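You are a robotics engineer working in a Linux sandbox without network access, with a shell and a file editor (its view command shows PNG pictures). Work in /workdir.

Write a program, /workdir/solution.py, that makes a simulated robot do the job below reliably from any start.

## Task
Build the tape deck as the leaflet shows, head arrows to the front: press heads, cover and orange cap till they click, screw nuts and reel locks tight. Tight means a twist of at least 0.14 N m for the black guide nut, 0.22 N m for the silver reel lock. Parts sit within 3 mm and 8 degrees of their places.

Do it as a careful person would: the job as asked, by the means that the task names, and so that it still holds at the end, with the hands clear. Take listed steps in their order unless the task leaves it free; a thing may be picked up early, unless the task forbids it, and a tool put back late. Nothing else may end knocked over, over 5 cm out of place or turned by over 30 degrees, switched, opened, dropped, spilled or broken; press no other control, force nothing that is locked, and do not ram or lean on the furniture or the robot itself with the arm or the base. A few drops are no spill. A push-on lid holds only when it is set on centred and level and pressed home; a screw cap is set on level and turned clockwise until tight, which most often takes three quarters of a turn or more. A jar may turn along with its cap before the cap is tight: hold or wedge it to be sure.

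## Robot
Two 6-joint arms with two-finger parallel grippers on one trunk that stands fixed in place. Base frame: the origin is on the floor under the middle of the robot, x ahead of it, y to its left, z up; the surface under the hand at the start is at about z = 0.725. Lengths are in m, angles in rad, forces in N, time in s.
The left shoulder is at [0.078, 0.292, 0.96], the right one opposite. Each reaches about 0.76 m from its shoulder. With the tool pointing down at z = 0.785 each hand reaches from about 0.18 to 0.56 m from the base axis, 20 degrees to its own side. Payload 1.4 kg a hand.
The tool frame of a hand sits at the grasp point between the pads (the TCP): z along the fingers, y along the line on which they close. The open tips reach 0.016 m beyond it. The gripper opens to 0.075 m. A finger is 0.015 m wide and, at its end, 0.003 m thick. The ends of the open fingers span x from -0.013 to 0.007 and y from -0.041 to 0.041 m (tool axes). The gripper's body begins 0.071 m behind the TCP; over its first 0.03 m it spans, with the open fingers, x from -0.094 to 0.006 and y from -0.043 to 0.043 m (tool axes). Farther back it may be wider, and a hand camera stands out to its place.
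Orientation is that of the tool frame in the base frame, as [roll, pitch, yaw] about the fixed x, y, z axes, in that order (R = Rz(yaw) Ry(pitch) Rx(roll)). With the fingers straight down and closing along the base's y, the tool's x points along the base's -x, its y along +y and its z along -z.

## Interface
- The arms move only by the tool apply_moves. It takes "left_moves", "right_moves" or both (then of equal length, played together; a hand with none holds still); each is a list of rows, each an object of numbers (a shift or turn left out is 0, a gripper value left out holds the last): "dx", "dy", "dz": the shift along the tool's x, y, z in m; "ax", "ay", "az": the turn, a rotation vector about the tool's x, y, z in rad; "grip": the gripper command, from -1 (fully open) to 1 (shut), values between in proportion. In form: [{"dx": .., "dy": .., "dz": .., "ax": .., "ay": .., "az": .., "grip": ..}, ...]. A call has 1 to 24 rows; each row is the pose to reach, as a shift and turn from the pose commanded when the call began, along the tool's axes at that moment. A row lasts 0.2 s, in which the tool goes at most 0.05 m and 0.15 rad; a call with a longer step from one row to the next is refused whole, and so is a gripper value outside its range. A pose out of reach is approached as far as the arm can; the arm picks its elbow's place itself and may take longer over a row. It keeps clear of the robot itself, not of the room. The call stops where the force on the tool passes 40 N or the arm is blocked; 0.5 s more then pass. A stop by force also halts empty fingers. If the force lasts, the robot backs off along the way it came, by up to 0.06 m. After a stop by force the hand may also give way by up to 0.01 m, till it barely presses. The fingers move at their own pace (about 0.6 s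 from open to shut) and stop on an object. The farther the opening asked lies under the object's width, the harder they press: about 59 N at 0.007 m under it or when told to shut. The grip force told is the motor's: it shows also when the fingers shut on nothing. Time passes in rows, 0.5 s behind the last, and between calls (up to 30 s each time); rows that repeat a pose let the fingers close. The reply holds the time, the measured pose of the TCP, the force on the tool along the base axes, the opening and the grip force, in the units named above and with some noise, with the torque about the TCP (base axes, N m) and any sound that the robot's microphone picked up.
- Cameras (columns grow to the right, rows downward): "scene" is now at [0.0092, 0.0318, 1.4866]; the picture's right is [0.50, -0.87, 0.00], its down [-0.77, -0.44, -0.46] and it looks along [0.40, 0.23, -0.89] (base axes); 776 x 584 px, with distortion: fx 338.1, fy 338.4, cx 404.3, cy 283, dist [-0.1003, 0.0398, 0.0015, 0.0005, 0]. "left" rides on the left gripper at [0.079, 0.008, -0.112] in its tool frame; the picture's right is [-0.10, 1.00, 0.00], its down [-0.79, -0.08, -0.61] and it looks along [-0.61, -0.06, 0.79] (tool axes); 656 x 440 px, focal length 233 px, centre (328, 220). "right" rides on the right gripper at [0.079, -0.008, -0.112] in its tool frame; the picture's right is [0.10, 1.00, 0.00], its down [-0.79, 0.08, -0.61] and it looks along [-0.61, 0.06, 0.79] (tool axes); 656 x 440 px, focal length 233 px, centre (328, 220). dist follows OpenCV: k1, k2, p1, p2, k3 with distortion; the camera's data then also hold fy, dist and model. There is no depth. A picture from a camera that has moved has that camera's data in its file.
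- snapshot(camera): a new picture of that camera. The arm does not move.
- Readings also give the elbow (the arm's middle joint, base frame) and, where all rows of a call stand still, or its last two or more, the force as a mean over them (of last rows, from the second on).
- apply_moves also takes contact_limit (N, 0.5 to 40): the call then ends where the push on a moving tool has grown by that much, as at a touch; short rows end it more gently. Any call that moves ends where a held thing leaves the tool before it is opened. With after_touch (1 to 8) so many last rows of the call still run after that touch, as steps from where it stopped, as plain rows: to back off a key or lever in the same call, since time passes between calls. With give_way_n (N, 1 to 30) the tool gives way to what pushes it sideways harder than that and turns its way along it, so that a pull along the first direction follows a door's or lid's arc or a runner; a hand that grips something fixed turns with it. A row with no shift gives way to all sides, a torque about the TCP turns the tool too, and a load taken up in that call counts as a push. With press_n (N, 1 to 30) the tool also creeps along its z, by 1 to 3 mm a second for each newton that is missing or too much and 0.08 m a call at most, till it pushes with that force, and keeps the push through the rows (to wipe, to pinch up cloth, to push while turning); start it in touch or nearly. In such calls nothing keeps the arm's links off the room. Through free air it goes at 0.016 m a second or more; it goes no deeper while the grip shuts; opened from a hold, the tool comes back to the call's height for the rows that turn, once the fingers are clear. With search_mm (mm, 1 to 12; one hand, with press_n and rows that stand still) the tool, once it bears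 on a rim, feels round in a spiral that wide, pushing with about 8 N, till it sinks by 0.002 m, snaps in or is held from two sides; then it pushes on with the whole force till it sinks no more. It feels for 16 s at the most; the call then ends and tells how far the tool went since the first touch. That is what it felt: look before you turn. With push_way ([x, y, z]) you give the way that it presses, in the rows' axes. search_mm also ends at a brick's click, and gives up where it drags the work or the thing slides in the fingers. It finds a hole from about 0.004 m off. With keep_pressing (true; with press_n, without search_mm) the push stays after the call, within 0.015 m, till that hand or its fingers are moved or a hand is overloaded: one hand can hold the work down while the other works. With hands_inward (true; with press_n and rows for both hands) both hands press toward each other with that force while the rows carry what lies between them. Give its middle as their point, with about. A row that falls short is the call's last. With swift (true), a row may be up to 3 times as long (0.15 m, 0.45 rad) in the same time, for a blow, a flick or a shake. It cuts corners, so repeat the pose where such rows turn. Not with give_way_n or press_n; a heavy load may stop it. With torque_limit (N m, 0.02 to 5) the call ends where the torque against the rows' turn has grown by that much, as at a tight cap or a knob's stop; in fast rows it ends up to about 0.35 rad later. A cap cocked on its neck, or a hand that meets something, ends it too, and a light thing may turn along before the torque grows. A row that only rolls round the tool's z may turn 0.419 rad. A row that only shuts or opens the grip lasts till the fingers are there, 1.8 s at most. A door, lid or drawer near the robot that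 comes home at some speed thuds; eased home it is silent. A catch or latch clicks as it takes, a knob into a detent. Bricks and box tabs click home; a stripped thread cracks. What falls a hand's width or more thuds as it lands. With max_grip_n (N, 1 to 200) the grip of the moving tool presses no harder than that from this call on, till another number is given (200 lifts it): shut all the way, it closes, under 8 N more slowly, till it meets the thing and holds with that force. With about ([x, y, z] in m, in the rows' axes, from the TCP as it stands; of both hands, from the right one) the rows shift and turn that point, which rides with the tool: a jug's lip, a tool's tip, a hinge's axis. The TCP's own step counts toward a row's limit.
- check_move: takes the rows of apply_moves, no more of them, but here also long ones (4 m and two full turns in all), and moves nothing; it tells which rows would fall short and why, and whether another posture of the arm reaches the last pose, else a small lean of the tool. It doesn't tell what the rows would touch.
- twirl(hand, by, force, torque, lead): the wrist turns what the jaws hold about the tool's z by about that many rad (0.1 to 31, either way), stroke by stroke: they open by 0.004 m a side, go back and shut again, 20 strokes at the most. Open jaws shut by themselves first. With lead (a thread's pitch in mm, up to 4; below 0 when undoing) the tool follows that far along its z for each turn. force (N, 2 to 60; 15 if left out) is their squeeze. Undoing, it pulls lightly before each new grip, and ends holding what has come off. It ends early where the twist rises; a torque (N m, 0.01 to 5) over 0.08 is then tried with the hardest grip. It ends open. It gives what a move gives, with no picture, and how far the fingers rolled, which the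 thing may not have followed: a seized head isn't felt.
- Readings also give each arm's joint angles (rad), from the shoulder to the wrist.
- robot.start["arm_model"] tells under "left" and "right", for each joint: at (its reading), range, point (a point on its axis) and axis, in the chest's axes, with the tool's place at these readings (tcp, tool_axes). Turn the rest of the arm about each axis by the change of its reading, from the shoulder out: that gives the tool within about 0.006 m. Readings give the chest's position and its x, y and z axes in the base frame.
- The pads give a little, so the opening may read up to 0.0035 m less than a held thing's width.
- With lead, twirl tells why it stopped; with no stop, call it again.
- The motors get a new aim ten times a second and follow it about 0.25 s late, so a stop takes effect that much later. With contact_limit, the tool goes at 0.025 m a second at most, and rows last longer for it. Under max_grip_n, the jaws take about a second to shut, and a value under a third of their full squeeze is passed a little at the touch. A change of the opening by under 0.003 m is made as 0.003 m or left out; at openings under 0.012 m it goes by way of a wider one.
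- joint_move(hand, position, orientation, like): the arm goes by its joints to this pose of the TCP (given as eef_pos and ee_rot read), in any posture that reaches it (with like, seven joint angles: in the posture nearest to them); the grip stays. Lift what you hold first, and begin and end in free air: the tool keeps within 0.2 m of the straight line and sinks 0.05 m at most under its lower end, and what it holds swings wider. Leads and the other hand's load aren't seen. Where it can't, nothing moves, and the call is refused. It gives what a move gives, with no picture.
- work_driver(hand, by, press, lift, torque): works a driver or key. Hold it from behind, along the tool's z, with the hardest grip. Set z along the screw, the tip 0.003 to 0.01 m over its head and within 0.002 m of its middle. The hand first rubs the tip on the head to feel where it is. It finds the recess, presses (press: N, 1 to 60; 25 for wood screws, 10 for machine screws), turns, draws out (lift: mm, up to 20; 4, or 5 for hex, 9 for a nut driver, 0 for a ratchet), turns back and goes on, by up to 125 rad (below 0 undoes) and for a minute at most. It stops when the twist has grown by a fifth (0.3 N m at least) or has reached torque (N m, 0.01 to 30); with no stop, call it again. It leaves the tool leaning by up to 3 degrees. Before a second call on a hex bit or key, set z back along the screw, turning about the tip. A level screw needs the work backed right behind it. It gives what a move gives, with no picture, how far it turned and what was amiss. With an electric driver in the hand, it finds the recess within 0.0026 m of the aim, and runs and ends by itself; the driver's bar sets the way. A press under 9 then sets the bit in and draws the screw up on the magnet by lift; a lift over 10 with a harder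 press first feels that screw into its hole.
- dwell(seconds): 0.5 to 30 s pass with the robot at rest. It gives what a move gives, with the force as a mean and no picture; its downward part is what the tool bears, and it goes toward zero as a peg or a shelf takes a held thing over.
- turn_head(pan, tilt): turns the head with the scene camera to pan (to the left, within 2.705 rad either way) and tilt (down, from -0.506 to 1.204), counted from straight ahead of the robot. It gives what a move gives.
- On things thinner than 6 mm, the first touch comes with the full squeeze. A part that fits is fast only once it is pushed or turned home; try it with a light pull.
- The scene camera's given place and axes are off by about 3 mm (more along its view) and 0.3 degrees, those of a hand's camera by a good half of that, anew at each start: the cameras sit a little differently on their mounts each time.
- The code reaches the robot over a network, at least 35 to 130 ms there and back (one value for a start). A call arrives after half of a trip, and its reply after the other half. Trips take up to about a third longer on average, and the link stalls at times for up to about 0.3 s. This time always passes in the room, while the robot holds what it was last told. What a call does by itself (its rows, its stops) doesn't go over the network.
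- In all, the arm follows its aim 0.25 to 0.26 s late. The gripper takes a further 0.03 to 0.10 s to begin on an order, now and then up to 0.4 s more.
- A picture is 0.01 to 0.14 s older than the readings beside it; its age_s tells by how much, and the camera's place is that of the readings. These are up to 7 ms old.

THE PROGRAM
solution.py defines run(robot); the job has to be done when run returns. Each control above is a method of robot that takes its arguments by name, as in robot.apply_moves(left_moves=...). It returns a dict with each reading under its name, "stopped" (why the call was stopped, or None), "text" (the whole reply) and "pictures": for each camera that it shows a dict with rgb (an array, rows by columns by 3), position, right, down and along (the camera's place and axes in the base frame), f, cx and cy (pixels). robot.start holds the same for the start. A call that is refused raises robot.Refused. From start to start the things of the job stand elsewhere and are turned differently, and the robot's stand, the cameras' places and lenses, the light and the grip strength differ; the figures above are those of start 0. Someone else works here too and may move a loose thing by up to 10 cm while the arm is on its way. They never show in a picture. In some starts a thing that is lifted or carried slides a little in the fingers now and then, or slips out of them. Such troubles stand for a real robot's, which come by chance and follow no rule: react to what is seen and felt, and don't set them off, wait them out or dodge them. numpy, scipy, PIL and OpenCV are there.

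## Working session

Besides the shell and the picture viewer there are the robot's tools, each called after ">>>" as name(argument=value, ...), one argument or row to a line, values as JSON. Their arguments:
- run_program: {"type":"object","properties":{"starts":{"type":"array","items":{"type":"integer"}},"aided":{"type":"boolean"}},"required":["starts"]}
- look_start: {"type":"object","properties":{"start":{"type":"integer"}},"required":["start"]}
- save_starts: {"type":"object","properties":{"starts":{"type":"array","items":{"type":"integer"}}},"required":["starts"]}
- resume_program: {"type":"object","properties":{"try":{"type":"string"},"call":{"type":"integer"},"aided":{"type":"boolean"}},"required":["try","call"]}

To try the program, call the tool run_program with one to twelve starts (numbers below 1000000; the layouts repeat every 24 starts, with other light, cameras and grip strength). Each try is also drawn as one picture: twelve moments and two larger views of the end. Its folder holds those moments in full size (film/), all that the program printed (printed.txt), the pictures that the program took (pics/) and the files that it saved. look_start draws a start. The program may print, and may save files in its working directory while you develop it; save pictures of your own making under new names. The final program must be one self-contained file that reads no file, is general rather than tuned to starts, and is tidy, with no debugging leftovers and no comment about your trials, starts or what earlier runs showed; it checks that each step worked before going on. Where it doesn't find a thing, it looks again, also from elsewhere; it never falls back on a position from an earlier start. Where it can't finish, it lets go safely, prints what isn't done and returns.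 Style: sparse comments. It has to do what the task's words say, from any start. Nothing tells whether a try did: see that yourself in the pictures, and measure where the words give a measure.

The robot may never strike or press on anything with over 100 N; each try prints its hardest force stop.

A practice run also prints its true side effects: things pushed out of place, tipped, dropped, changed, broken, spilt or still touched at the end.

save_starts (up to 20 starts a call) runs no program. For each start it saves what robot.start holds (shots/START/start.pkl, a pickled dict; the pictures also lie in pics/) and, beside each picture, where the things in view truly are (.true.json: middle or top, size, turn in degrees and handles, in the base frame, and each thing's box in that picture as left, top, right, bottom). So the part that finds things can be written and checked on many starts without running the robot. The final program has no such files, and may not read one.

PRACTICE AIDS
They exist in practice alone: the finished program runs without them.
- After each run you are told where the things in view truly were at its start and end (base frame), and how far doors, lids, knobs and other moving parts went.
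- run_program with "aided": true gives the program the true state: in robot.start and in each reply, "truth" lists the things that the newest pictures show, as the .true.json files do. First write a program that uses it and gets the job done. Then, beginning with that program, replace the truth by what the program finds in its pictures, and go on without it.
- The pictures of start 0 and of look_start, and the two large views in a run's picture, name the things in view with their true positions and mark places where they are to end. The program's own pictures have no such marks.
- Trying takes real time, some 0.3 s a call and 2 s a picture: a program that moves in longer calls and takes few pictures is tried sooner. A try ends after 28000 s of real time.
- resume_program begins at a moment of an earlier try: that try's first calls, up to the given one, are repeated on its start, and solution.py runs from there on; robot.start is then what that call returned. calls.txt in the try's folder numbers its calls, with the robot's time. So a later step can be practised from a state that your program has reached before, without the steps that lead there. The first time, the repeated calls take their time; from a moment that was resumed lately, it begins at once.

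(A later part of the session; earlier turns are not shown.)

```bash
cd /workdir && cat src/35_search.py src/40_arm.py
```

```text
# ---------------------------------------------------------------- finding things

class Part:
    def __init__(self, kind, pose, score=1.):
        self.kind, self.pose, self.score = kind, pose, score

    @property
    def centre(self):
        return put(self.pose, self.kind.middle)

    @cached_property
    def solids(self):
        return self.kind.shape.solids.at(self.pose)

    @property
    def low(self):
        return self.solids.points[:, 2].min()

    @property
    def upright(self):
        return tilt_of(self.pose) < 10 * DEG

    @property
    def merit(self):
        """A large part outranks the small one that a detail of it resembles."""
        return self.score + .02 * min(self.kind.radius, 20)

    def width(self, tool):
        """What it measures between the fingers."""
        share, size = np.abs(tool[:3, 1] @ self.pose[:3, :3]), self.kind.size
        return share @ size if self.kind.turns else norm(share[:2]) * size[0] + share[2] * size[2]

    def overlaps(self, other):
        return (norm(self.centre - other.centre) < self.kind.radius + other.kind.radius
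                and min(self.solids.distance(other.centre[None]) - other.kind.size.min() / 3,
                        other.solids.distance(self.centre[None]) - self.kind.size.min() / 3) < 0)


def resting(kind, turn, at):
    """The pose in which the part, turned like this, rests with its middle over a point of the ground."""
    T = turn @ frame(-kind.middle)
    return frame(at - put(T, kind.shape.solids.points)[:, 2].min() * UP) @ T


def shifted(T, shifts):
    poses = np.tile(T, (len(shifts), 1, 1))
    poses[:, :3, 3] += shifts
    return poses


def square(reach, step):
    offsets = np.arange(-(reach // step), reach // step + 1) * step
    return corners(offsets, offsets, [0])


def recognise(view, kind, at, reach, blockers, turns):
    """The best match for a part that rests near this point in one of these ways."""
    shifts = square(reach, max(1.4, reach / 8, 1.4 * norm(at - view.pose[:3, 3]) / view.f))
    guesses = []
    for turn in turns:
        poses = shifted(resting(kind, turn, at), shifts)
        scores = view.score(kind.shape, poses, blockers)
        guesses.append(Part(kind, poses[scores.argmax()], scores.max()))
    guesses.sort(key=lambda part: -part.score)
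    parts = [refine(view, part, blockers) for part in guesses[:4] if part.score > max(.12, .6 * guesses[0].score)]
    return max(parts, key=lambda part: part.score, default=Part(kind, frame(at), 0))


def refine(view, part, blockers, raised=0.):
    """The match near a guess for a part that rests so much higher than the guess."""
    leaning = 15 * DEG < tilt_of(part.pose) % (np.pi / 2) < 75 * DEG
    turn = (12, 12, 12) if leaning else (.4, .4, .01 if part.kind.turns is None and part.upright else 12)
    doubt = spread((5, 5, 4 if leaning else .5 + part.kind.radius / 40), turn)
    reaches = (7, 5, 3, 2) if part.kind.radius > 30 else (4, 3, 2, 2)
    pose = view.fit(part.kind.shape, lift(part.pose, raised), doubt, blockers, reaches, part.pose).pose
    return Part(part.kind, pose, view.score(part.kind.shape, pose[None], blockers)[0])


def likely_spots(view, kind, floor, blockers):
    """The points of a grid (3 mm apart) over which the paints of the part's top stand out, best first."""
    paints = [paint for paint, face in kind.shape.faces.items() if paint != "plain" and face[:, 2].max() > kind.size[2] - 1]
    chance = view.pick(sum(view.paints[paint] for paint in paints), np.eye(4), floor + 1.7 * kind.middle)
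    size = min(kind.size[0] / 2, 30) / 3
    chance = cv2.GaussianBlur(chance, (0, 0), .6 * size) - cv2.GaussianBlur(chance, (0, 0), 1.6 * size)
    peaks = (chance == cv2.dilate(chance, np.ones((int(size) * 2 + 1,) * 2))) & (chance > .08)
    spots = floor[peaks][np.argsort(-chance[peaks])]
    near = norm(spots - view.pose[:3, 3]) < 380 + 2 * kind.radius
    return spots[near & view.shows(np.eye(4), spots + 2 * kind.middle, blockers)]


def plan_view(height, step):
    return np.stack(np.meshgrid(np.arange(190, 800, step), np.arange(-800, 800, step), height), -1)[:, :, 0].astype(float)


def find_deck(view):
    """The deck in the scene camera's picture."""
    grid = plan_view(DECK_Z, 5)
    slate = view.pick(view.paints["slate"] + view.paints["grey"], np.eye(4), grid)
    near_board = cv2.blur(view.pick(view.paints["board"], np.eye(4), grid), (40, 120))
    chance = cv2.blur(slate.clip(0, 1), (46, 46)) * np.sqrt(near_board.clip(0))
    centre, guesses = grid.reshape(-1, 3)[chance.argmax()], []
    for yaw in np.arange(0, 360, 5) * DEG:
        poses = shifted(spin(yaw, centre), square(90, 7.5))
        paint, edges = view.rate(DECK, poses, Solids())
        guesses.append(((paint * (edges + .3)).max(), poses[(paint * (edges + .3)).argmax()]))
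    fits = [view.fit(DECK, T, spread((15, 15, 2), (.4, .4, 5)), Solids(), (6, 4, 3, 2, 2, 2))
            for _, T in sorted(guesses, key=lambda guess: -guess[0])[:10]]
    best = max(fits, key=lambda fit: fit.hits)
    if best.share < .45:
        raise Setback("the deck is not to be seen")
    return best.pose


def lock_on(view, deck, doubt, blockers):
    """The deck in the picture of a camera that may look some degrees aside from where it is thought to."""
    angles = np.arange(-8, 8.1, 1) * DEG
    poses = np.array([swing(deck, view.pose[:3, 3], turn) for turn in corners(angles, angles, angles)])
    paint, edges = view.rate(DECK, poses, blockers)
    fits = [view.fit(DECK, deck, doubt, blockers, (10, 6, 4, 3, 2, 2), poses[k])
            for k in np.argsort(-paint * (edges + .3))[:12:2]]
    return max(fits, key=lambda fit: fit.hits)


def find_board(view, deck):
    grid = plan_view(BOARD_Z, 4)
    green = cv2.blur(view.pick(view.paints["board"] - view.paints["wood"] / 2, np.eye(4), grid), (75, 175))
    if green.max() < .1:
        raise Setback("the board is not to be seen")
    centre = grid.reshape(-1, 3)[green.argmax()]
    return view.fit(BOARD, frame(centre), spread((15, 15, 1), (.2, .2, 3)), DECK.solids.at(deck), (8, 5, 3, 2)).pose

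# ---------------------------------------------------------------- arm

DOWN = frame(turn=(0, np.pi, 0))
LINKS = np.array([(0, 0, 0), (20, 0, 0), (0, 0, 264), (245, 0, 60), (0, 0, -74), (0, 0, 0)], float)
AXES = np.eye(3)[[2, 1, 1, 1, 0, 2]]
WRIST = np.array([-44, 0, -166.3])
LOWEST = np.array([-2.5, -1.5, -1.33, -3.1, -1.5, -2.06])
HIGHEST = np.array([2.5, 2.05, 1.48, -.035, 1.5, 2.06])
STIFFNESS = np.array([80, 80, 80, 10, 10, 10]) * 1e3
FRICTION = np.array([.2, .45, .6, .45, .3, .2]) * DEG  # how far a joint lags before it slides
FLEX = np.array([.1, .17, .08, .09, .09, .09])  # give beyond the motor, for each unit of lag under load
SHAKE = np.array([.2, .24, -.4, .4, .4, .4]) * DEG
RUN_UP = 2 * FRICTION + np.array([.35, .6, .6, .6, .5, .5]) * DEG


def tool_turn(heading, pitch):
    """Fingers down, then leaning towards the heading; they close across it."""
    return spin(heading) @ frame(turn=(0, -pitch, 0)) @ DOWN


def heading_of(tool):
    return np.arctan2(-tool[0, 1], tool[1, 1])


def pitch_of(tool):
    return np.arcsin(tool[:3, 2] @ spin(heading_of(tool))[:3, 0])


class Linkage:
    def __init__(self, side):
        self.base = np.array([60., 300. if side == "left" else -300., 960.])

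    def joints(self, q):
        T, frames = frame(self.base), []
        for link, axis, angle in zip(LINKS, AXES, q):
            T = T @ frame(link, axis * angle)
            frames.append(T)
        return frames

    def forward(self, q):
        return self.joints(q)[-1] @ frame(WRIST) @ DOWN

    def jacobian(self, q, point):
        frames = np.array(self.joints(q))
        axes = np.einsum("nij,nj->ni", frames[:, :3, :3], AXES)
        return np.c_[np.cross(axes, point - frames[:, :3, 3]), axes].T

    def angles(self, T):
        R = T[:3, :3] @ DOWN[:3, :3]
        wrist = T[:3, 3] - R @ WRIST - self.base
        turn = np.arctan2(wrist[1], wrist[0])
        R = spin(-turn)[:3, :3] @ R
        pitch = np.arctan2(R[0, 2], R[2, 2])
        out = norm(wrist[:2]) - LINKS[1, 0] - LINKS[4, 2] * np.sin(pitch)
        up = wrist[2] - LINKS[4, 2] * np.cos(pitch)
        upper, fore = norm(LINKS[2:4])
        bend = np.arccos(np.clip((out ** 2 + up ** 2 - upper ** 2 - fore ** 2) / (2 * upper * fore), -1, 1))
        shoulder = np.arctan2(out, up) - np.arctan2(fore * np.sin(bend), upper + fore * np.cos(bend))
        elbow = bend - np.arctan2(LINKS[3, 0], LINKS[3, 2])
        return np.array([turn, shoulder, elbow, pitch - shoulder - elbow, -np.arcsin(R[1, 2]),
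                         np.arctan2(R[1, 0], R[1, 1])])


def leeway(q):
    """How far the joints are from their limits; a straight elbow counts sooner."""
    return min((q - LOWEST - (0, 0, .25, 0, 0, 0)).min(), (HIGHEST - q).min())


class Calibration:
    """Kalman filter for what lies between the motors' readings and the true poses of the hand and the deck."""
    OFFSET, PLAY, SHIFT, MOUNT, DECK = slice(0, 6), slice(6, 12), slice(12, 15), slice(15, 21), slice(21, 27)
    PLAY_SIZE = np.array([.2, .08, .08, .15, .2, .2]) * DEG

    def __init__(self, linkage, mount):
        self.linkage, self.mount = linkage, mount
        self.deck = np.eye(4)
        self.x = np.zeros(27)
        self.forget()

    def forget(self):
        self.P = np.diag(np.r_[np.array([1.2, 1.2, 1.2, 2.5, 2.5, 2.5]) * DEG, self.PLAY_SIZE, [7] * 3,
                               1.3, 1.3, 2, [.2 * DEG] * 3, .5, .5, .02, np.array([.5, .5, .2]) * DEG] ** 2)

    def error(self):
        return self.x[self.OFFSET] + self.x[self.PLAY]

    def tool(self, q):
        return frame(self.x[self.SHIFT]) @ self.linkage.forward(q + self.error())

    def lens(self):
        return self.mount @ frame(*self.x[self.MOUNT].reshape(2, 3))

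    def camera(self, q):
        return self.tool(q) @ self.lens()

    def reading(self, T):
        return self.linkage.angles(frame(-self.x[self.SHIFT]) @ T) - self.error()

    def moved(self, travel):
        keep = np.ones(27)
        keep[self.PLAY] = np.exp(-norm(travel) / .3)
        keep[6] *= np.exp(-abs(travel[0]) / .02)
        self.x *= keep
        self.P *= np.outer(keep, keep)
        self.P[self.PLAY, self.PLAY] += np.diag(self.PLAY_SIZE ** 2 * (1 - keep[self.PLAY] ** 2))

    def sensitivity(self, q):
        """How the deck would seem to move in the picture with each unknown."""
        camera, origin = self.camera(q), self.deck[:3, 3]
        R = camera[:3, :3]
        joints = self.linkage.jacobian(q + self.error(), origin - self.x[self.SHIFT])
        mount = np.block([[R, np.cross(R.T, origin - camera[:3, 3]).T], [np.zeros((3, 3)), R]])
        return np.c_[-joints, -joints, -np.eye(6)[:, :3], -mount, np.eye(6)]

    def doubt(self, q):
        H = self.sensitivity(q)
        return H @ self.P @ H.T + spread(.1, .02)

    def correct(self, change):
        self.x += change
        self.deck = nudge(self.deck, self.x[self.DECK])
        self.x[self.DECK] = 0

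    def saw(self, q, fit):
        doubt = self.doubt(q)
        gain = self.P @ self.sensitivity(q).T @ np.linalg.inv(doubt)
        self.P -= gain @ (doubt - fit.doubt) @ gain.T
        self.correct(gain @ twist(self.deck, fit.pose))

    def touched(self, q, point, height):
        row = np.zeros(27)
        row[self.OFFSET] = row[self.PLAY] = self.linkage.jacobian(q + self.error(), point - self.x[self.SHIFT])[2]
        row[self.SHIFT] = UP
        gain = self.P @ row / (row @ self.P @ row + .3 ** 2)
        self.P -= np.outer(gain, row @ self.P)
        self.correct(gain * (height - point[2]))


class Arm:
    """Moves are queued as joint readings, and sent by go()."""

    def __init__(self, robot, side):
        self.robot, self.side = robot, side
        self.linkage = Linkage(side)
        self.aim = self.read_pose(robot.start)
        self.q = self.last = self.linkage.angles(self.aim)
        self.calibration = Calibration(self.linkage, inv(self.aim) @ lens_pose(robot.start["pictures"][side]))
        self.rows, self.heard, self.gain = [], "", 1.
        self.lead, self.glides = None, 0
        self.adrift = False  # a stop leaves the robot's own aim known only roughly
        self.read(robot.start)
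        self.goal, self.jaws = self.pose, self.opening

    def read_pose(self, reply):
        turn = Rotation.from_euler("xyz", reply[self.side + "_ee_rot"])
        return frame(np.array(reply[self.side + "_eef_pos"]) * 1e3, turn.as_rotvec())

    def sense(self, T):
        q = self.motors = self.linkage.angles(T)
        lag = self.linkage.angles(self.aim) - q
        q = q - FLEX * (lag - lag.clip(-FRICTION, FRICTION))
        self.calibration.moved(q - self.q)
        self.q = q

    def read(self, reply):
        """Takes in a reply; tells why its move ended early, if it did."""
        stopped = reply.get("stopped") or next((key for key in reply if "out of reach" in key), None)
        if stopped:
            self.aim, self.adrift = self.read_pose(reply), True
        self.sense(self.read_pose(reply))
        self.opening = reply[self.side + "_finger_gap"] * 1e3
        self.force = np.array(reply[self.side + "_contact_force"])
        self.torque = np.array(reply[self.side + "_ft_torque"])
        self.heard += str(reply.get("heard") or "")
        return stopped

    @property
    def pose(self):
        return self.calibration.tool(self.q)

    def bearing(self, point):
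        return np.arctan2(*(point - self.linkage.base)[1::-1])

    def turn_to(self, heading):
        """The turn from the hand's heading to this one, the way round that the wrist can go."""
        ahead = self.bearing(self.goal[:3, 3])
        return wrap(heading - ahead) - wrap(heading_of(self.goal) - ahead)

    def solve(self, T):
        """Joint readings for the pose; the tool leans outwards as far as it must."""
        axis = spin(self.bearing(T[:3, 3]))[:3, 1]
        for lean in np.arange(0, 70, 1.) * DEG:
            q = self.calibration.reading(swing(T, T[:3, 3], -lean * axis))
            if leeway(q) > 0:
                return q
        raise Setback("a pose is out of reach")

    def queue(self, q):
        self.last = np.clip(q, LOWEST + (0, 0, .06, 0, 0, 0), HIGHEST - .005)
        self.rows.append((self.last, self.jaws))

    def wait(self, rows=1):
        for _ in range(rows):
            self.queue(self.last)

    def fingers(self, opening):
        self.jaws = opening
        self.wait()

    def shake(self):
        """A dying wiggle, which leaves the joints in the middle of their friction."""
        q = self.last
        for share in (1, -1, .7, -.5, .3, 0):
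            self.queue(q + share * SHAKE)

    def settle(self):
        """In free air: finds the robot's aim again after a stop."""
        if self.adrift:
            self.shake()
            self.adrift = bool(self.go())
            self.q = self.last = self.motors
            self.aim, self.goal = self.linkage.forward(self.q), self.pose

    def ease(self):
        """Takes the load off: aims at where the tool is."""
        start, self.goal = self.last, self.pose
        n = int(np.abs(self.q - start).max() / .04) + 1
        for k in range(1, n + 1):
            self.queue(start + (self.q - start) * k / n)

    def line(self, T, pace=30):
        step = twist(self.goal, T)
        n = int(max(norm(step[:3]) / pace, norm(step[3:]) / .13)) + 1
        for k in range(1, n + 1):
            self.queue(self.solve(nudge(self.goal, step * k / n)))
        self.goal = T

    def glide(self, T):
        """Comes down to the pose with a run-up, so that each joint lags as it did before and as it will further down."""
        q = self.solve(T)
        way = q - self.solve(lift(T, -8))
        way = np.where(way < -1e-6, -1, 1) * np.maximum(np.abs(way), RUN_UP)
        if self.lead is None:
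            self.lead = -np.sign(way) * FRICTION
        for share in (1, 1, .6, .3, .1, 0, 0):
            self.queue(q + self.lead + share * way)
        self.goal = T

    def learn(self):
        """After a glide through free air: notes how far the aim has to lead the joints."""
        self.goal, self.glides = self.pose, self.glides + 1
        self.lead = self.lead + (self.last - self.q - self.lead) / min(self.glides, 3)

    def sink(self, depth, pace):
        """Goes on straight down after a glide."""
        for step in np.linspace(0, depth, int(abs(depth) / pace) + 2)[1:]:
            self.queue(self.solve(lift(self.goal, -step)) + self.lead)
        self.goal = lift(self.goal, -depth)
        self.wait()

    def arc(self, centre, turn, pace):
        n = int(norm(turn) / pace) + 1
        for k in range(1, n + 1):
            self.queue(self.solve(swing(self.goal, centre, turn * k / n)))
        self.goal = swing(self.goal, centre, turn)

    def rise(self, height):
        if self.goal[2, 3] < height - 1:
            self.line(lift(self.goal, height - self.goal[2, 3]))

    def travel(self, T, height):
        """Up to the height, across by the joints, and down to the pose."""
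        self.lead, self.glides = None, 0
        self.rise(height)
        end = lift(T, max(0, height - T[2, 3]))
        a, b = self.last, self.solve(end)
        n = int(max(np.abs(b - a).max() / .125, norm(twist(self.goal, end)[3:]) / .125,
                    norm(end[:3, 3] - self.goal[:3, 3]) / 40)) + 1
        for k in range(1, n + 1):
            A = self.calibration.tool(a + (b - a) * k / n)
            self.queue(self.solve(lift(A, max(0, height - A[2, 3]))))
        self.goal = end
        self.line(T)

    def bear(self, point, shares, force=0., torque=0.):
        """Presses down on the point and twists clockwise about it, with nothing else; in N and N m."""
        load = np.r_[-force * UP, -1e3 * torque * UP] @ self.linkage.jacobian(self.q, point)
        for share in shares:
            self.queue(self.q + share * (1 + FLEX) * load / STIFFNESS)

    def go(self, **options):
        """Sends the queued rows; tells why the arm stopped early, if it did."""
        pending, self.rows = self.rows, []
        limit = np.array([50, .15]) * (3 if options.get("swift") else 1)
        while pending:
            rows, origin, before = [], inv(self.aim), np.zeros(6)
            while pending and len(rows) < 24:
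                q, jaws = pending[0]
                T = self.linkage.forward(q)
                if (norm(twist(self.aim, T).reshape(2, 3)) > .95 * limit).any():
                    pending.insert(0, ((self.linkage.angles(self.aim) + q) / 2, jaws))
                    continue
                row = twist(np.eye(4), origin @ T)
                if (norm((row - before).reshape(2, 3)) > .99 * limit).any():
                    break
                pending.pop(0)
                self.aim, before = T, row
                rows.append(dict(zip(("dx", "dy", "dz", "ax", "ay", "az"), (row / ([1e3] * 3 + [1] * 3)).tolist()),
                                 grip=float(np.clip(1 - jaws / 37.5, -1, 1))))
            stopped = self.read(self.robot.apply_moves(**{self.side + "_moves": rows}, **options))
            if stopped:
                self.last, self.goal = self.q, self.pose
                return stopped

    def park(self):
        self.rise(940)
        self.queue(np.array([1.3 if self.side == "left" else -1.3, -.2, 0, -.5, 0, 0]))
        self.goal = self.calibration.tool(self.last)

    def snapshot(self):
        picture = self.robot.snapshot(camera=self.side)["pictures"][self.side]
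        self.sense(lens_pose(picture) @ inv(self.calibration.mount))
        return View(picture, self.calibration.camera(self.q), self.gain)
```

```bash
cd /workdir && cat src/45_plan.py src/50_look.py
```

```text
# ---------------------------------------------------------------- planning

CRUISE = 880.  # the TCP's height on its way
ABOVE = 45.  # how far above its grip the hand looks at a part
HEADINGS = np.arange(0, 360, 15) * DEG
PITCHES = np.arange(-45, 51, 5) * DEG


def grasp(centre, low, heading, pitch):
    """The tool aims at the centre, with the lowest corner of its fingertips at the height low."""
    depth = (centre[2] - low - 7.5 * abs(np.sin(pitch))) / np.cos(pitch)
    return frame(centre) @ tool_turn(heading, pitch) @ frame((0, 0, depth - 16))


def grasp_axis(low, heading, pitch):
    """A grasp of something that stands on the origin."""
    return grasp((low + 6 * np.cos(pitch) + 7.5 * abs(np.sin(pitch))) * UP, low, heading, pitch)


class Hold:
    """A pose of the tool, how wide its fingers are to open there, and how awkward that is."""

    def __init__(self, pose=None, opening=0., cost=np.inf):
        self.pose, self.opening, self.cost = pose, opening, cost


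class Planner:
    """Chooses holds that the arm reaches with room to spare, and from which its camera sees the work."""

    def __init__(self, arm, view, ground, things, part=None):
        self.arm, self.view, self.ground, self.things, self.part = arm, view, ground, things, part
        self.deck, self.slack = arm.calibration.deck, 0

    def strain(self, T, rise=30.):
        q, lifted = (self.arm.calibration.reading(lift(T, height)) for height in (0, rise))
        room = min(leeway(q), leeway(lifted) + .06)
        return 3 / room + 4 * abs(q[5]) + 10 * abs(q[4]) + 3 * norm(q - self.arm.q) if room > .06 else np.inf

    def risk(self, T, opening):
        hand = (gripper(opening) + CAMERA_BOX).at(T)
        gaps = np.array([hand.at(frame(4 * UP)).clearance(self.ground), hand.clearance(self.things) + self.slack])
        return (40 / gaps).sum() if gaps.min() > 1.5 else np.inf

    def seen(self, T, points, blockers):
        return self.view.moved(T @ self.arm.calibration.lens()).shows(np.eye(4), points, blockers)

    def part_unseen(self, T):
        points = self.part.centre + self.part.kind.size.min() / 3 * circle(6)
        return 60 * (~self.seen(lift(T, ABOVE), points, self.things)).mean()

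    def vantage(self, T):
        """From where to look at the part before taking it with the tool at T."""
        if self.part_unseen(T) > 15:
            poses = [frame(self.part.centre) @ tool_turn(heading, pitch) for heading in HEADINGS for pitch in PITCHES]
            costs = [self.strain(A, ABOVE) for A in poses]
            costs = [cost + 5 * self.part_unseen(A) + self.risk(lift(A, ABOVE), 25) + 20 * norm(twist(T, A)[3:])
                     if cost < np.inf else cost for cost, A in zip(costs, poses)]
            T = poses[np.argmin(costs)]
        return lift(T, ABOVE)

    def deck_unseen(self, T):
        points = put(self.deck, DECK.edges[::4, :3])
        points = points[norm(points - T[:3, 3]) < 200]
        return 600 / (self.seen(lift(T, 20), points, gripper(25).at(lift(T, 20))).sum() + 5)

    def best(self, poses, width, blindness=None):
        best = Hold()
        for strain, T in sorted(((self.strain(T), T) for T in poses), key=lambda pair: pair[0]):
            if strain >= best.cost - 15:
                break
            strain += blindness(T) if blindness else 0
            for margin in (18, 12, 7):
                if strain + 120 / margin < best.cost - 8:
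                    cost = strain + 120 / margin + self.risk(T, width + margin)
                    if cost < best.cost:
                        best = Hold(T, width + margin, cost)
        return best

    def direct(self, step):
        """Holds that take the upright part and set it on its place."""
        kind, seat = step.kind, self.deck @ step.seat
        turns = [spin(turn) for turn in kind.turns or HEADINGS]
        sides = {0: 0}
        if kind.turns == [0]:
            sides = {90: 0, -90: 0, 0: 25, 180: 25}
        shifts = {(0, 0, 0): 0, (0, 0, 4): 20, (3.5, 0, 7): 80}
        grips = [(abs(pitch) / DEG + sides[side] + shifts[shift], spin(side * DEG) @ frame(shift) @ grasp_axis(kind.tips, 0, pitch))
                 for pitch in PITCHES[PITCHES > -.3] for shift in shifts for side in sides
                 if kind.tips + shift[2] < kind.size[2] - 3]
        best = np.inf, None, None
        for extra, grip in sorted(grips, key=lambda pair: pair[0]):
            if extra + 60 < best[0]:
                width = self.part.width(self.part.pose @ grip)
                take = self.best([self.part.pose @ turn @ grip for turn in turns], width, self.part_unseen)
                if extra + take.cost + 30 < best[0]:
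                    place = self.best([seat @ turn @ grip for turn in turns], width, self.deck_unseen)
                    if extra + take.cost + place.cost < best[0]:
                        best = extra + take.cost + place.cost, take, place
        return best[1:]

    def free_spot(self, pitch, width):
        """Where on the table a part can be set down."""
        spots = corners((270, 300), np.arange(-200, 201, 50), [TABLE_Z]) + self.arm.linkage.base * (0, 1, 0)
        room = np.array([self.things.distance(spot[None] + 12 * UP) for spot in spots])
        spots = spots[room > min(70, .8 * room.max())]
        return self.best([frame(spot) @ grasp_axis(2, heading, pitch) for spot in spots for heading in HEADINGS[::2]],
                         width)

    def by_table(self):
        """Holds that take the part and set it down on the table, more upright than it was."""
        part, axis = self.part, self.part.pose[:3, 2]
        tilt = tilt_of(part.pose)
        if np.sin(tilt) > .3:
            headings = np.arctan2(axis[1], axis[0]) + HEADINGS[::6]
        else:
            headings = yaw_of(part.pose) + HEADINGS[::6 if part.kind.turns else 1]
        wanted = np.pi / 2 if tilt > 150 * DEG else 0
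        toppling = np.arctan2(*part.kind.size[[0, 2]])
        spots = [self.free_spot(pitch, part.kind.size[0]) for pitch in PITCHES]
        best = np.inf, None, None
        for heading in headings:
            for pitch in PITCHES:
                for raised in (0, 4, 8):
                    low = max(part.low + 1.5, part.centre[2] - 13) + raised
                    T = grasp(part.centre + max(0, low + 8 - part.centre[2]) * UP, low, heading, pitch)
                    tilts = np.array([tilt_of(tool_turn(0, then) @ inv(T) @ part.pose) for then in PITCHES])
                    misses = np.minimum(tilts, np.pi - tilts) if part.kind.reversible else np.abs(tilts - wanted)
                    costs = 300 * np.minimum(misses / toppling, 1) ** 2 + [spot.cost for spot in spots] + 8 * raised
                    if costs.min() + 25 < best[0] and part.width(T) < 55 and low < part.centre[2] + 3:
                        take = self.best([T], part.width(T), self.part_unseen)
                        if costs.min() + take.cost < best[0]:
                            best = costs.min() + take.cost, take, spots[costs.argmin()]
        return best[1:]

    def holds(self, step):
        """Where to take the part, where to put it, and whether that is its place; None if there is no way."""
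        for self.slack in (0, 3, 6):
            take, place = self.direct(step) if self.part.upright else (None, None)
            if take and self.seen(take.pose, self.part.centre[None], self.things).all():
                return take, place, True
            take, place = (take, self.free_spot(pitch_of(take.pose), step.kind.size[0])) if take else self.by_table()
            if take:
                return take, place, False

    def overlook(self, step):
        """From where to look at a step's place."""
        foot = lift(self.deck @ step.seat, ABOVE)[:3, 3]
        poses = [frame(foot) @ grasp_axis(step.kind.tips, heading, pitch)
                 for heading in HEADINGS[::2] for pitch in PITCHES[PITCHES >= 0][::2]]
        return self.best(poses, step.kind.size[:2].min(), self.deck_unseen)

    def free_headings(self, foot, low, pitch, opening):
        """The longest run of headings, counter-clockwise, through which the hand can turn about an upright axis."""
        runs = [[]]
        for heading in self.arm.bearing(foot) + np.arange(-130, 131, 10) * DEG:
            T = frame(foot) @ grasp_axis(low, heading, pitch)
            if self.strain(T, 0) + self.risk(T, opening) < 80:
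                runs[-1].append(heading)
            else:
                runs.append([])
        return max(runs, key=len)

    def lookouts(self, middle):
        for point in corners((250, 360, 470, 580), middle[1] + np.arange(-450, 451, 75), [CRUISE]):
            for turn in (-1.2, -.6, 0, .6, 1.2):
                for pitch in (0, .25, .5, .7):
                    T = frame(point) @ tool_turn(self.arm.bearing(point) + turn, pitch)
                    if self.strain(T, 0) + self.risk(T, 75) < 45:
                        yield T
                        break

# ---------------------------------------------------------------- what is where

GOOD = .45  # the score from which a part counts as recognised


class Workplace:
    """Keeps track of the deck, the loose parts and the part in the hand."""

    def __init__(self, robot):
        self.robot = robot
        self.arms = [Arm(robot, side) for side in ("left", "right")]
        self.arm = self.board = self.view = None
        self.todo, self.done = list(LEAFLET), []
        self.sightings, self.mistakes = [], []
        self.held = None  # the part in the fingers, in the camera's frame
        self.taken = None  # its pose when that was last known well
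        self.lost = {}  # where parts of a kind have left the fingers

    @property
    def deck(self):
        return self.arm.calibration.deck

    @property
    def camera(self):
        return self.arm.calibration.camera(self.arm.q)

    @property
    def load(self):
        return Part(self.held.kind, self.camera @ self.held.pose)

    def seat(self, step):
        return self.deck @ step.seat

    def offset(self, step):
        """Where the held part's foot is, from its place."""
        return self.load.pose[:3, 3] - self.seat(step)[:3, 3]

    def built(self):
        return sum((step.kind.shape.solids.at(self.seat(step)) for step in self.done), Solids())

    def hand(self):
        return gripper(self.arm.opening).at(self.arm.pose)

    def fixtures(self):
        return DECK.solids.at(self.deck) + self.built() + STAND.at(self.board) + BODY

    def ground(self):
        return TABLE + BOARD.solids.at(self.board)

    def needed(self, kind):
        return sum(step.kind is kind for step in self.todo) - bool(self.held and self.held.kind is kind)

    def loose(self):
        """The best sightings that agree with each other and with the leaflet's count."""
        parts = []
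        for part in sorted(self.sightings, key=lambda part: -part.merit):
            if (sum(other.kind is part.kind for other in parts) < self.needed(part.kind)
                    and not any(part.overlaps(other) for other in parts)):
                parts.append(part)
        return parts

    def missing(self, kinds):
        found = [part.kind for part in self.loose() if part.score > GOOD]
        return [kind for kind in kinds if found.count(kind) < self.needed(kind)]

    def forget(self, part):
        self.sightings = [other for other in self.sightings if not other.overlaps(part)]

    def tick_off(self):
        self.done.append(self.todo.pop(0))
        pin = self.seat(self.done[-1])[:2, 3]
        self.sightings = [part for part in self.sightings if norm(part.centre[:2] - pin) > 10]

    def planner(self, part=None):
        others = [other.solids for other in self.loose() if part is None or not other.overlaps(part)]
        return Planner(self.arm, self.view, self.ground(), sum(others, self.fixtures()), part)

    def go(self, **options):
        stopped = self.arm.go(**options)
        if stopped:
            raise Setback(stopped)

    def orient(self):
        """Finds the deck with the scene camera, and calibrates the nearer arm on it."""
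        for arm in self.arms:
            arm.park()
            arm.go()
        for pan in (.5, 0, -.5, None):
            try:
                view = View(self.robot.snapshot(camera="scene")["pictures"]["scene"])
                deck = find_deck(view)
                board = find_board(view, deck)
                break
            except Setback:
                if pan is None:
                    raise
                self.robot.turn_head(pan=pan, tilt=1.)
        arm = self.arm = self.arm or self.arms[int(deck[1, 3] < 0)]
        self.board = spin(yaw_of(board), (*board[:2, 3], BOARD_Z))
        arm.calibration.deck = spin(yaw_of(deck), (*deck[:2, 3], DECK_Z))
        arm.calibration.forget()
        for k, (shift, heading) in enumerate([((-90, 0, 175), 0), ((-80, 60, 115), -50), ((-80, -60, 115), 50)]):
            arm.travel(frame(self.deck[:3, 3] + shift) @ tool_turn(heading * DEG, 10 * DEG), CRUISE)
            arm.wait(2)
            self.go()
            self.view = arm.snapshot()
            if k == 0:
                arm.calibration.saw(arm.q, lock_on(self.view, self.deck, arm.calibration.doubt(arm.q), self.hand()))
                arm.calibration.forget()
                self.view.pose = self.camera
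            if not self.align():
                raise Setback("the hand's camera does not find the deck")
            if k == 0:
                slate = DECK.faces["slate"][:, :3]
                slate = slate[self.view.shows(self.deck, slate, self.hand() + self.built())]
                arm.gain = SLATE / np.median(self.view.pick(self.view.rgb, self.deck, slate), axis=0)

    def align(self):
        """Corrects the calibration by the deck in the last picture; tells whether the deck showed."""
        calibration, q = self.arm.calibration, self.arm.q
        blockers = self.hand() + self.built() + (self.load.solids if self.held else Solids())
        doubt = calibration.doubt(q)
        fit = self.view.fit(DECK, self.deck, doubt, blockers)
        surprise = twist(self.deck, fit.pose)
        if fit.hits < 40 or fit.share < .6 or surprise @ np.linalg.solve(doubt, surprise) > 40:
            return False
        calibration.saw(q, fit)
        self.view.pose = self.camera
        return True

    def look(self):
        self.go()
        self.view = self.arm.snapshot()
        return self.align()

    def feel(self, height):
        """Sinks after a glide until the fingertips rest on a surface of this height; gives the correction that makes."""
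        arm = self.arm
        arm.sink(fingertips(arm.goal, arm.jaws)[:, 2].min() - height - 4, 7)
        arm.sink(11, 3)
        self.look()
        before, tips = arm.pose, fingertips(arm.pose, arm.opening)
        if abs(tips[:, 2].min() - height) < 5.5:
            arm.calibration.touched(arm.q, tips[tips[:, 2].argmin()], height)
            self.view.pose = self.camera
        return arm.pose @ inv(before)

    def feel_deck(self):
        """A touch on the deck's bare middle tells how far the fingertips are from the camera."""
        above = frame(self.deck[:3, 3]) @ grasp_axis(20, 0, 20 * DEG)
        self.arm.jaws = 20
        self.arm.travel(above, CRUISE)
        self.arm.glide(above)
        self.feel(DECK_Z)

    def footing(self, part):
        """The point that the part rests over."""
        ground = self.ground().top(part.centre[None])[0]
        return np.array([*part.centre[:2], ground if abs(ground - part.low) < 6 else part.low])

    def floor_plan(self):
        """A grid of points on whatever a part may lie on."""
        xs, ys = np.arange(180, 740, 3.), self.board[1, 3] + np.arange(-600, 600, 3.)
        grid = np.stack(np.meshgrid(xs, ys, 0), -1)[:, :, 0]
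        tops = (self.ground() + DECK.solids.at(self.deck) + self.built()).top(grid.reshape(-1, 3))
        grid[..., 2] = tops.reshape(grid.shape[:2])
        return grid

    def scan(self, view, blockers, floor, kinds, fallen=False):
        for kind in kinds:
            turns = kind.fallen if fallen else kind.standing
            spots = likely_spots(view, kind, floor, blockers) if turns else []
            spots = [spot for spot in spots if spot[2] < BOARD_Z + 5 or kind in self.lost]
            for spot in spots[:5 if kind.turns else 9]:
                part = recognise(view, kind, spot, max(12 if fallen else 7, kind.size[0] / 5), blockers, turns)
                part.score *= .6 ** sum(other.kind is kind and other.overlaps(part) for other in self.mistakes)
                if part.score > .25 and blockers.distance(part.centre[None]) > 3:
                    self.sightings.append(part)

    def survey(self, kinds, near=None):
        """Looks over the table, each time where least is known, until these kinds of parts are found."""
        floor, planner = self.floor_plan(), self.planner()
        cells = floor[::8, ::8].reshape(-1, 3) + 8 * UP
        unknown = np.exp(-(norm(cells - self.board[:3, 3]) / 480) ** 4) * (1 + (cells[:, 2] > BOARD_Z))
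        if near is not None:
            unknown = .2 * unknown + np.exp(-(norm((cells - near)[:, :2]) / 130) ** 2)
        unknown *= (cells[:, 2] < DECK_Z) | any(kind in self.lost for kind in kinds)
        lookouts = list(planner.lookouts(self.board[:3, 3]))
        covers = np.array([planner.seen(T, cells, gripper(self.arm.opening).at(T) + self.fixtures())
                           * np.clip((400 - norm(cells - put(T, self.arm.calibration.lens()[:3, 3]))) / 80, 0, .9)
                           for T in lookouts])
        views = []
        for count in range(1, 15):
            k = (covers @ unknown).argmax()
            unknown = unknown * (1 - covers[k])
            covers[k] = 0
            self.arm.travel(lookouts[k], CRUISE)
            self.arm.wait(2)
            self.look()
            views.append((self.view, self.hand() + self.fixtures()))
            self.scan(*views[-1], floor, [kind for kind in KINDS if self.needed(kind)])
            while views and (near is not None or count >= 6):
                self.scan(*views.pop(), floor, self.missing(kinds), fallen=True)
            if not self.missing(kinds):
                break

    def inspect(self, part):
        """Replaces what was known of the part's surroundings by a close look; gives the part as it shows now."""
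        self.look()
        view, blockers = self.view, self.hand() + self.fixtures()
        blockers = sum((other.solids for other in self.loose() if not other.overlaps(part)), blockers)
        self.forget(part)
        spot = self.footing(part)
        guesses = [recognise(view, kind, spot, 8, blockers, kind.standing) for kind in KINDS if self.needed(kind)]
        if not part.upright or max(guess.score for guess in guesses if guess.kind is part.kind) < .55:
            guesses.append(recognise(view, part.kind, spot, 10, blockers, part.kind.fallen))
            guesses[-1].score *= .85
        self.sightings += [guess for guess in guesses if guess.score > .3]
        for other in self.loose():
            if other.kind is part.kind and other.overlaps(part):
                return other
        self.mistakes.append(part)
        self.scan(view, blockers, self.floor_plan(), [part.kind])

    def watch_load(self, shifts):
        """Finds the held part between the fingers; the doubts are along the heading, across it and upwards."""
        kind, blockers = self.held.kind, self.hand() + self.fixtures()
        turns = (.5, 2, 3) if kind.turns else (.5, 1, .01) if self.load.upright else (.5, 2, 2)
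        doubt, guesses = spread(shifts, turns, heading_of(self.arm.pose)), []
        for slide in (0, 4.5, -4.5, -9):
            pose = self.view.fit(kind.shape, lift(self.camera @ self.taken, slide), doubt, blockers, (4, 3, 2, 2)).pose
            score = self.view.score(kind.shape, pose[None], blockers)[0]
            guesses.append(Part(kind, inv(self.camera) @ pose, score / (1.5 if slide else 1)))
        self.held = max(guesses, key=lambda guess: guess.score)

    def sitting(self, step):
        """The step's part as it shows on its pin in the last picture."""
        blockers, kind = self.hand() + self.built(), step.kind
        poses = np.array([self.seat(step) @ spin(turn, (0, 0, height))
                          for height in np.arange(0, step.pin) for turn in ((0, np.pi) if kind.turns else [0])])
        pose = poses[self.view.score(kind.shape, poses, blockers).argmax()]
        doubt = spread((.4, .4, 2), (.5, .5, 2 if kind.turns else .01))
        pose = self.view.fit(kind.shape, pose, doubt, blockers, (3, 2)).pose
        return Part(kind, pose, self.view.score(kind.shape, pose[None], blockers)[0])
```

```bash
cd /workdir && cat src/60_job.py
```

```text
# ---------------------------------------------------------------- the job

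ATTEMPTS = 6
PECKS = [(0, 0), (0, 0), (1.2, 0), (-1.2, 0), (0, 1.2), (0, -1.2)]
HOVER = 6.  # how far over its pin a part is lined up
PRESENT = .27  # the score from which a part counts as seen on its pin
SPARE_TORQUE = .2  # the joints' friction shows in the torque reading, so that has to pass the leaflet's by this much


class Job(Workplace):
    def __init__(self, robot):
        super().__init__(robot)
        self.clicked = None

    def holds(self, width):
        return -4.5 < self.arm.opening - width < 2

    def choose(self, step):
        if not any(part.kind is step.kind for part in self.loose()):
            self.survey([step.kind], self.lost.get(step.kind, self.arm.pose[:3, 3]))
        parts = [part for part in self.loose() if part.kind is step.kind]
        if not parts:
            raise Setback("it is not to be found")
        return min(parts, key=lambda part: norm(part.centre - self.seat(step)[:3, 3]) - 500 * (part.score > GOOD))

    def approach(self, step):
        """Brings the open hand above a part of the step's kind; gives the part, and where to take and put it."""
        part = None
        for _ in range(8):
            fresh, part = part is not None, part or self.choose(step)
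            planner = self.planner(part)
            plan = planner.holds(step)
            if not plan:
                self.forget(part)
                self.mistakes.append(part)
                raise Setback("there is no way to take hold of it")
            vantage = planner.vantage(plan[0].pose)
            way = twist(self.arm.pose, vantage)
            if fresh and norm(way[:3]) < 20 and norm(way[3:]) < .4:
                return part, *plan
            self.arm.jaws = plan[0].opening
            self.arm.travel(vantage, CRUISE)
            self.arm.glide(vantage)
            self.go()
            self.arm.learn()
            part = self.inspect(part)
        raise Setback("it does not keep still")

    def find_between_fingers(self, part, guess):
        """The part as the last picture shows it, unless the deck hides it."""
        if not self.view.shows(np.eye(4), part.centre[None], self.fixtures()).all():
            return part
        blockers = self.hand() + self.fixtures()
        part = refine(self.view, guess, blockers, self.footing(part)[2] - guess.low)
        if self.view.rate(part.kind.shape, part.pose[None], blockers)[1][0] < .3:
            raise Setback("it is not between the fingers")
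        return part

    def straddle(self, part, take):
        """Brings the open fingers round the part, by way of a touch on the ground if there is room for that."""
        arm, grip = self.arm, frame(-part.centre) @ take.pose
        tips = fingertips(take.pose, take.opening)
        ground = self.ground().top(tips).max()
        lowered = gripper(take.opening).at(lift(take.pose, ground - tips[:, 2].min()))
        touch = part.kind.radius < 30 and lowered.clearance(self.planner(part).things) > 4
        arm.jaws = take.opening
        arm.line(lift(take.pose, ABOVE))
        for _ in range(4):
            above = frame(part.centre + 24 * UP) @ grip
            arm.line(above, 12)
            arm.glide(above)
            if touch:
                part, touch = self.find_between_fingers(part, Part(part.kind, self.feel(ground) @ part.pose)), False
                continue
            arm.sink(24, 6)
            self.look()
            arm.learn()
            part = self.find_between_fingers(part, part)
            miss = twist(arm.pose, frame(part.centre) @ grip)[:3] @ spin(heading_of(grip))[:3, :3]
            if (np.abs(miss) < (2.2, 3, 1.5)).all():
                break
        return part

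    def pick(self, part, take):
        arm, part = self.arm, self.straddle(part, take)
        arm.fingers(0)
        self.go(max_grip_n=200)
        if not self.holds(part.width(arm.pose)):
            raise Setback("the fingers have missed it")
        self.forget(part)
        centred = frame(-put(inv(arm.pose), part.centre)[1] * arm.pose[:3, 1]) @ part.pose
        self.held = Part(part.kind, inv(self.camera) @ centred)
        self.taken = self.held.pose
        self.look()
        self.watch_load((1.5, .6, .5))
        self.taken = self.held.pose
        arm.line(lift(arm.goal, 25), 10)

    def release(self, opening):
        arm, self.held = self.arm, None
        arm.ease()
        arm.fingers(opening)
        arm.line(lift(arm.goal, np.clip(CRUISE + 30 - arm.goal[2, 3], 0, ABOVE)), 10)
        arm.wait(2)
        self.go()

    def set_down(self, place):
        """Lowers the held part on to the table and lets go."""
        arm = self.arm
        if place.pose is None:
            raise Setback("there is no room to set it down")
        gap = put(place.pose @ inv(arm.pose), self.load.solids.points)[:, 2].min() - TABLE_Z
        arm.travel(lift(place.pose, 25), CRUISE)
        arm.glide(lift(place.pose, 25))
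        arm.sink(29 + min(gap, 1.5), 4)
        self.go()
        part = self.load
        self.release(place.opening)
        self.lost[part.kind] = part.centre
        self.inspect(Part(part.kind, resting(part.kind, np.eye(4), np.array([*part.centre[:2], TABLE_Z]))))

    def fetch(self, step):
        """Takes the step's part so that it can be set on its place, and gives the hold for that."""
        for _ in range(5):
            part, take, place, direct = self.approach(step)
            self.pick(part, take)
            if direct:
                return place
            self.set_down(place)
        raise Setback("it does not come to stand upright")

    def line_up(self, step, turn, aside, shifts):
        """Steers the held part over its pin by sight."""
        arm, reach = self.arm, step.kind.radius if step.kind.turns else 0

        def wanted():
            return frame(aside) @ self.seat(step) @ spin(turn, (0, 0, step.pin + HOVER))

        for k in range(6):
            arm.glide(wanted() @ inv(self.load.pose) @ arm.pose)
            self.look()
            arm.learn()
            self.watch_load(shifts)
            miss = twist(self.load.pose, wanted())
            if norm(miss[:2]) + reach * abs(miss[5]) < (.45 if step.fixing == "click" else .7) + .08 * k and miss[2] < 3:
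                break

    def depth(self, step):
        """How far the held part is on its pin."""
        return step.pin - self.offset(step)[2]

    def peck(self, step):
        self.arm.sink((7 if step.fixing else 10) - self.depth(step), 2.5)
        self.go()
        return self.depth(step)

    def press(self, force, borne=0):
        self.arm.bear(self.load.centre, [*np.linspace(borne / force, 1, 4)[1:], 1], force=force)
        self.go()

    def click_home(self, step):
        """Presses harder and harder; tells whether the part has clicked."""
        arm, borne = self.arm, 0
        arm.heard = ""
        for force in (14, 20, 26, 32):
            self.press(force, borne)
            borne = force
            if "snap" in arm.heard or force >= 20 and self.depth(step) < 1.5:
                break
        arm.bear(self.load.centre, (.7, .4, .15, 0, 0), force=borne)
        self.go()
        if "snap" in arm.heard:
            self.clicked = step
        return self.clicked is step

    def start_thread(self, step):
        """Turns the part as far as the hand can go; tells whether it then holds against a light pull."""
        arm, foot = self.arm, self.seat(step)[:3, 3]
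        headings = self.planner().free_headings(foot, step.kind.tips + 4, pitch_of(arm.pose), step.kind.size[0])
        span = np.clip(-arm.turn_to(headings[0]), 0, 3.3) if headings else 0
        arm.arc(foot, -span * UP, .14)
        self.go()
        before = self.depth(step)
        arm.ease()
        arm.line(lift(arm.goal, 14), 4)
        arm.wait()
        self.go()
        if before - self.depth(step) < 4:
            return True
        arm.arc(foot, span * UP, .14)
        self.go()
        return False

    def lower(self, step):
        """Takes the part down its pin; tells whether it has come to its seat."""
        self.arm.sink(self.arm.goal[2, 3] - self.arm.pose[2, 3] + self.offset(step)[2] + 4, 5)
        self.go()
        if self.offset(step)[2] > 3:
            self.press(8)
        return self.offset(step)[2] < 3.5

    def set_on(self, step, place):
        """Gets the held part on to its pin: lowered to its seat, clicked home, or started on its thread."""
        arm, kind = self.arm, step.kind
        turn = yaw_of(inv(self.seat(step)) @ place.pose @ inv(arm.pose) @ self.load.pose)
        if kind.turns:
            turn = min(kind.turns, key=lambda other: abs(wrap(other - turn)))
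        for _ in range(2):
            arm.travel(lift(self.seat(step) @ spin(turn), 58 - step.seat[2, 3]) @ inv(self.load.pose) @ arm.pose, CRUISE)
            arm.wait(2)
            if self.look():
                break
            self.orient()
        shifts = (.6, .4, .6)
        self.watch_load(shifts)
        arm.line(lift(arm.goal, HOVER + 8 + self.depth(step)), 12)
        for aside in PECKS:
            self.line_up(step, turn, put(spin(heading_of(arm.pose)), (*aside, 0)), shifts)
            depth = self.peck(step)
            rested = inv(self.camera) @ lift(self.load.pose, depth)
            if step.fixing is None:
                if depth > 5.5 and self.lower(step):
                    return
            elif depth > -2.5 and (self.click_home if step.fixing == "click" else self.start_thread)(step):
                return
            if -7 < depth < 2.5:
                self.held.pose, self.taken, shifts = rested, rested, (1.5, .5, .2)
            arm.ease()
            arm.line(lift(arm.goal, HOVER + 4 + self.depth(step)), 8)
        self.go()
        raise Setback("it does not go on")

    def tighten(self, step, foot):
        """Twists the part slowly; tells whether it has come to bear well over the leaflet's torque."""
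        arm, wanted = self.arm, step.torque + SPARE_TORQUE
        for extra in np.arange(.05, .5, .06):
            arm.bear(foot, (.8, 1, 1), force=1, torque=wanted + extra)
            self.go(max_grip_n=200)
            if arm.torque[2] > wanted:
                return True
        return False

    def regrip(self, foot, heading, pitch, opening):
        """Lets go of a part on its thread, and takes it again from this heading."""
        arm = self.arm
        arm.ease()
        arm.fingers(opening)
        arm.settle()
        back = arm.turn_to(heading)
        arm.line(frame(foot) @ grasp_axis(4, heading - back, pitch), 8)
        arm.arc(foot, back * UP, .28)
        self.go(swift=True)
        arm.shake()
        arm.fingers(0)
        self.go(max_grip_n=25)

    def screw(self, step):
        arm, self.held, width = self.arm, None, step.kind.size[0]
        planner, foot, opening = self.planner(), self.seat(step)[:3, 3], width + 22
        runs = {pitch: planner.free_headings(foot, 4, pitch, opening) for pitch in PITCHES[PITCHES >= 0]}
        pitch = max(runs, key=lambda pitch: min(len(runs[pitch]), 20) - 6 * pitch)
        if len(runs[pitch]) < 4:
            raise Setback("there is no room to turn it")
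        headings = runs[pitch][max(0, len(runs[pitch]) - 20) // 2:][:20]
        span, stiff = headings[-1] - headings[0], False
        for _ in range(int(10 * 2 * np.pi / span)):
            self.regrip(foot, headings[-1], pitch, opening)
            if not self.holds(width):
                raise Setback("it has come off its thread")
            if stiff and self.tighten(step, foot):
                return self.release(opening)
            arm.goal = lift(arm.goal, -3)
            arm.arc(foot, -span * UP, .14)
            stiff = arm.go(torque_limit=.12, max_grip_n=25) or arm.torque[2] > .2
        raise Setback("it does not get tight")

    def finish(self, step):
        """Looks at the step's pin, and tells whether its part is there for good; one that sits amiss counts as loose."""
        self.look()
        part, kind = self.sitting(step), step.kind
        if part.score < PRESENT:
            return False
        if step.fixing == "screw":
            self.screw(step)
            return True
        miss = twist(self.seat(step), part.pose)
        askew = min(abs(wrap(miss[5] - turn)) for turn in kind.turns) if kind.turns else 0
        if miss[2] < 3.5 and askew < 8 * DEG and (step.fixing is None or self.clicked is step):
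            return True
        self.sightings.append(Part(kind, part.pose))
        return False

    def mount(self, step):
        self.clicked = None
        place = self.fetch(step)
        self.set_on(step, place)
        if step.fixing == "screw":
            return self.screw(step)
        self.release(place.opening)
        if not self.finish(step):
            self.lost[step.kind] = self.seat(step)[:3, 3]
            raise Setback("it does not sit on its place")

    def recover(self, step):
        """Gets the hand clear; what it still holds stays on its pin, or else goes on the table."""
        arm = self.arm
        arm.rows, arm.last, arm.goal = [], arm.linkage.angles(arm.aim), arm.pose
        holding = self.held and self.holds(self.load.width(arm.pose))
        if holding and (self.depth(step) < 0 or norm(self.offset(step)[:2]) > 4):
            arm.ease()
            arm.rise(CRUISE)
            arm.settle()
            return self.set_down(self.planner().free_spot(pitch_of(arm.pose), arm.opening))
        if self.held:
            self.lost[step.kind] = self.load.centre
        self.release(arm.jaws or min(arm.opening + 15, 75))
        arm.settle()

    def resume(self, step):
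        """After a setback: gets clear, and tells whether the step could be finished with a part already on its pin."""
        self.recover(step)
        overlook = self.planner().overlook(step)
        if overlook.pose is None:
            return False
        self.arm.jaws = overlook.opening
        self.arm.travel(overlook.pose, CRUISE)
        self.arm.wait(2)
        return self.finish(step)

    def carry_out(self, step):
        for attempt in range(ATTEMPTS):
            try:
                if not (attempt and self.resume(step)):
                    self.mount(step)
                return
            except Setback as setback:
                print(f"{step.kind.name}: {setback}")
        raise Setback(f"the {step.kind.name} has failed {ATTEMPTS} times")

    def build(self):
        self.orient()
        self.feel_deck()
        self.survey(KINDS)
        while self.todo:
            self.carry_out(self.todo[0])
            self.tick_off()

    def withdraw(self):
        if self.arm:
            if self.todo:
                self.recover(self.todo[0])
            self.arm.park()
            self.go()


def run(robot):
    job = Job(robot)
    for stage in (job.build, job.withdraw):
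        try:
            stage()
        except (Setback, robot.Refused) as trouble:
            print(f"Stopped: {trouble}")
    print("Not done: " + ", ".join(step.kind.name for step in job.todo) if job.todo else "The deck is built.")
```

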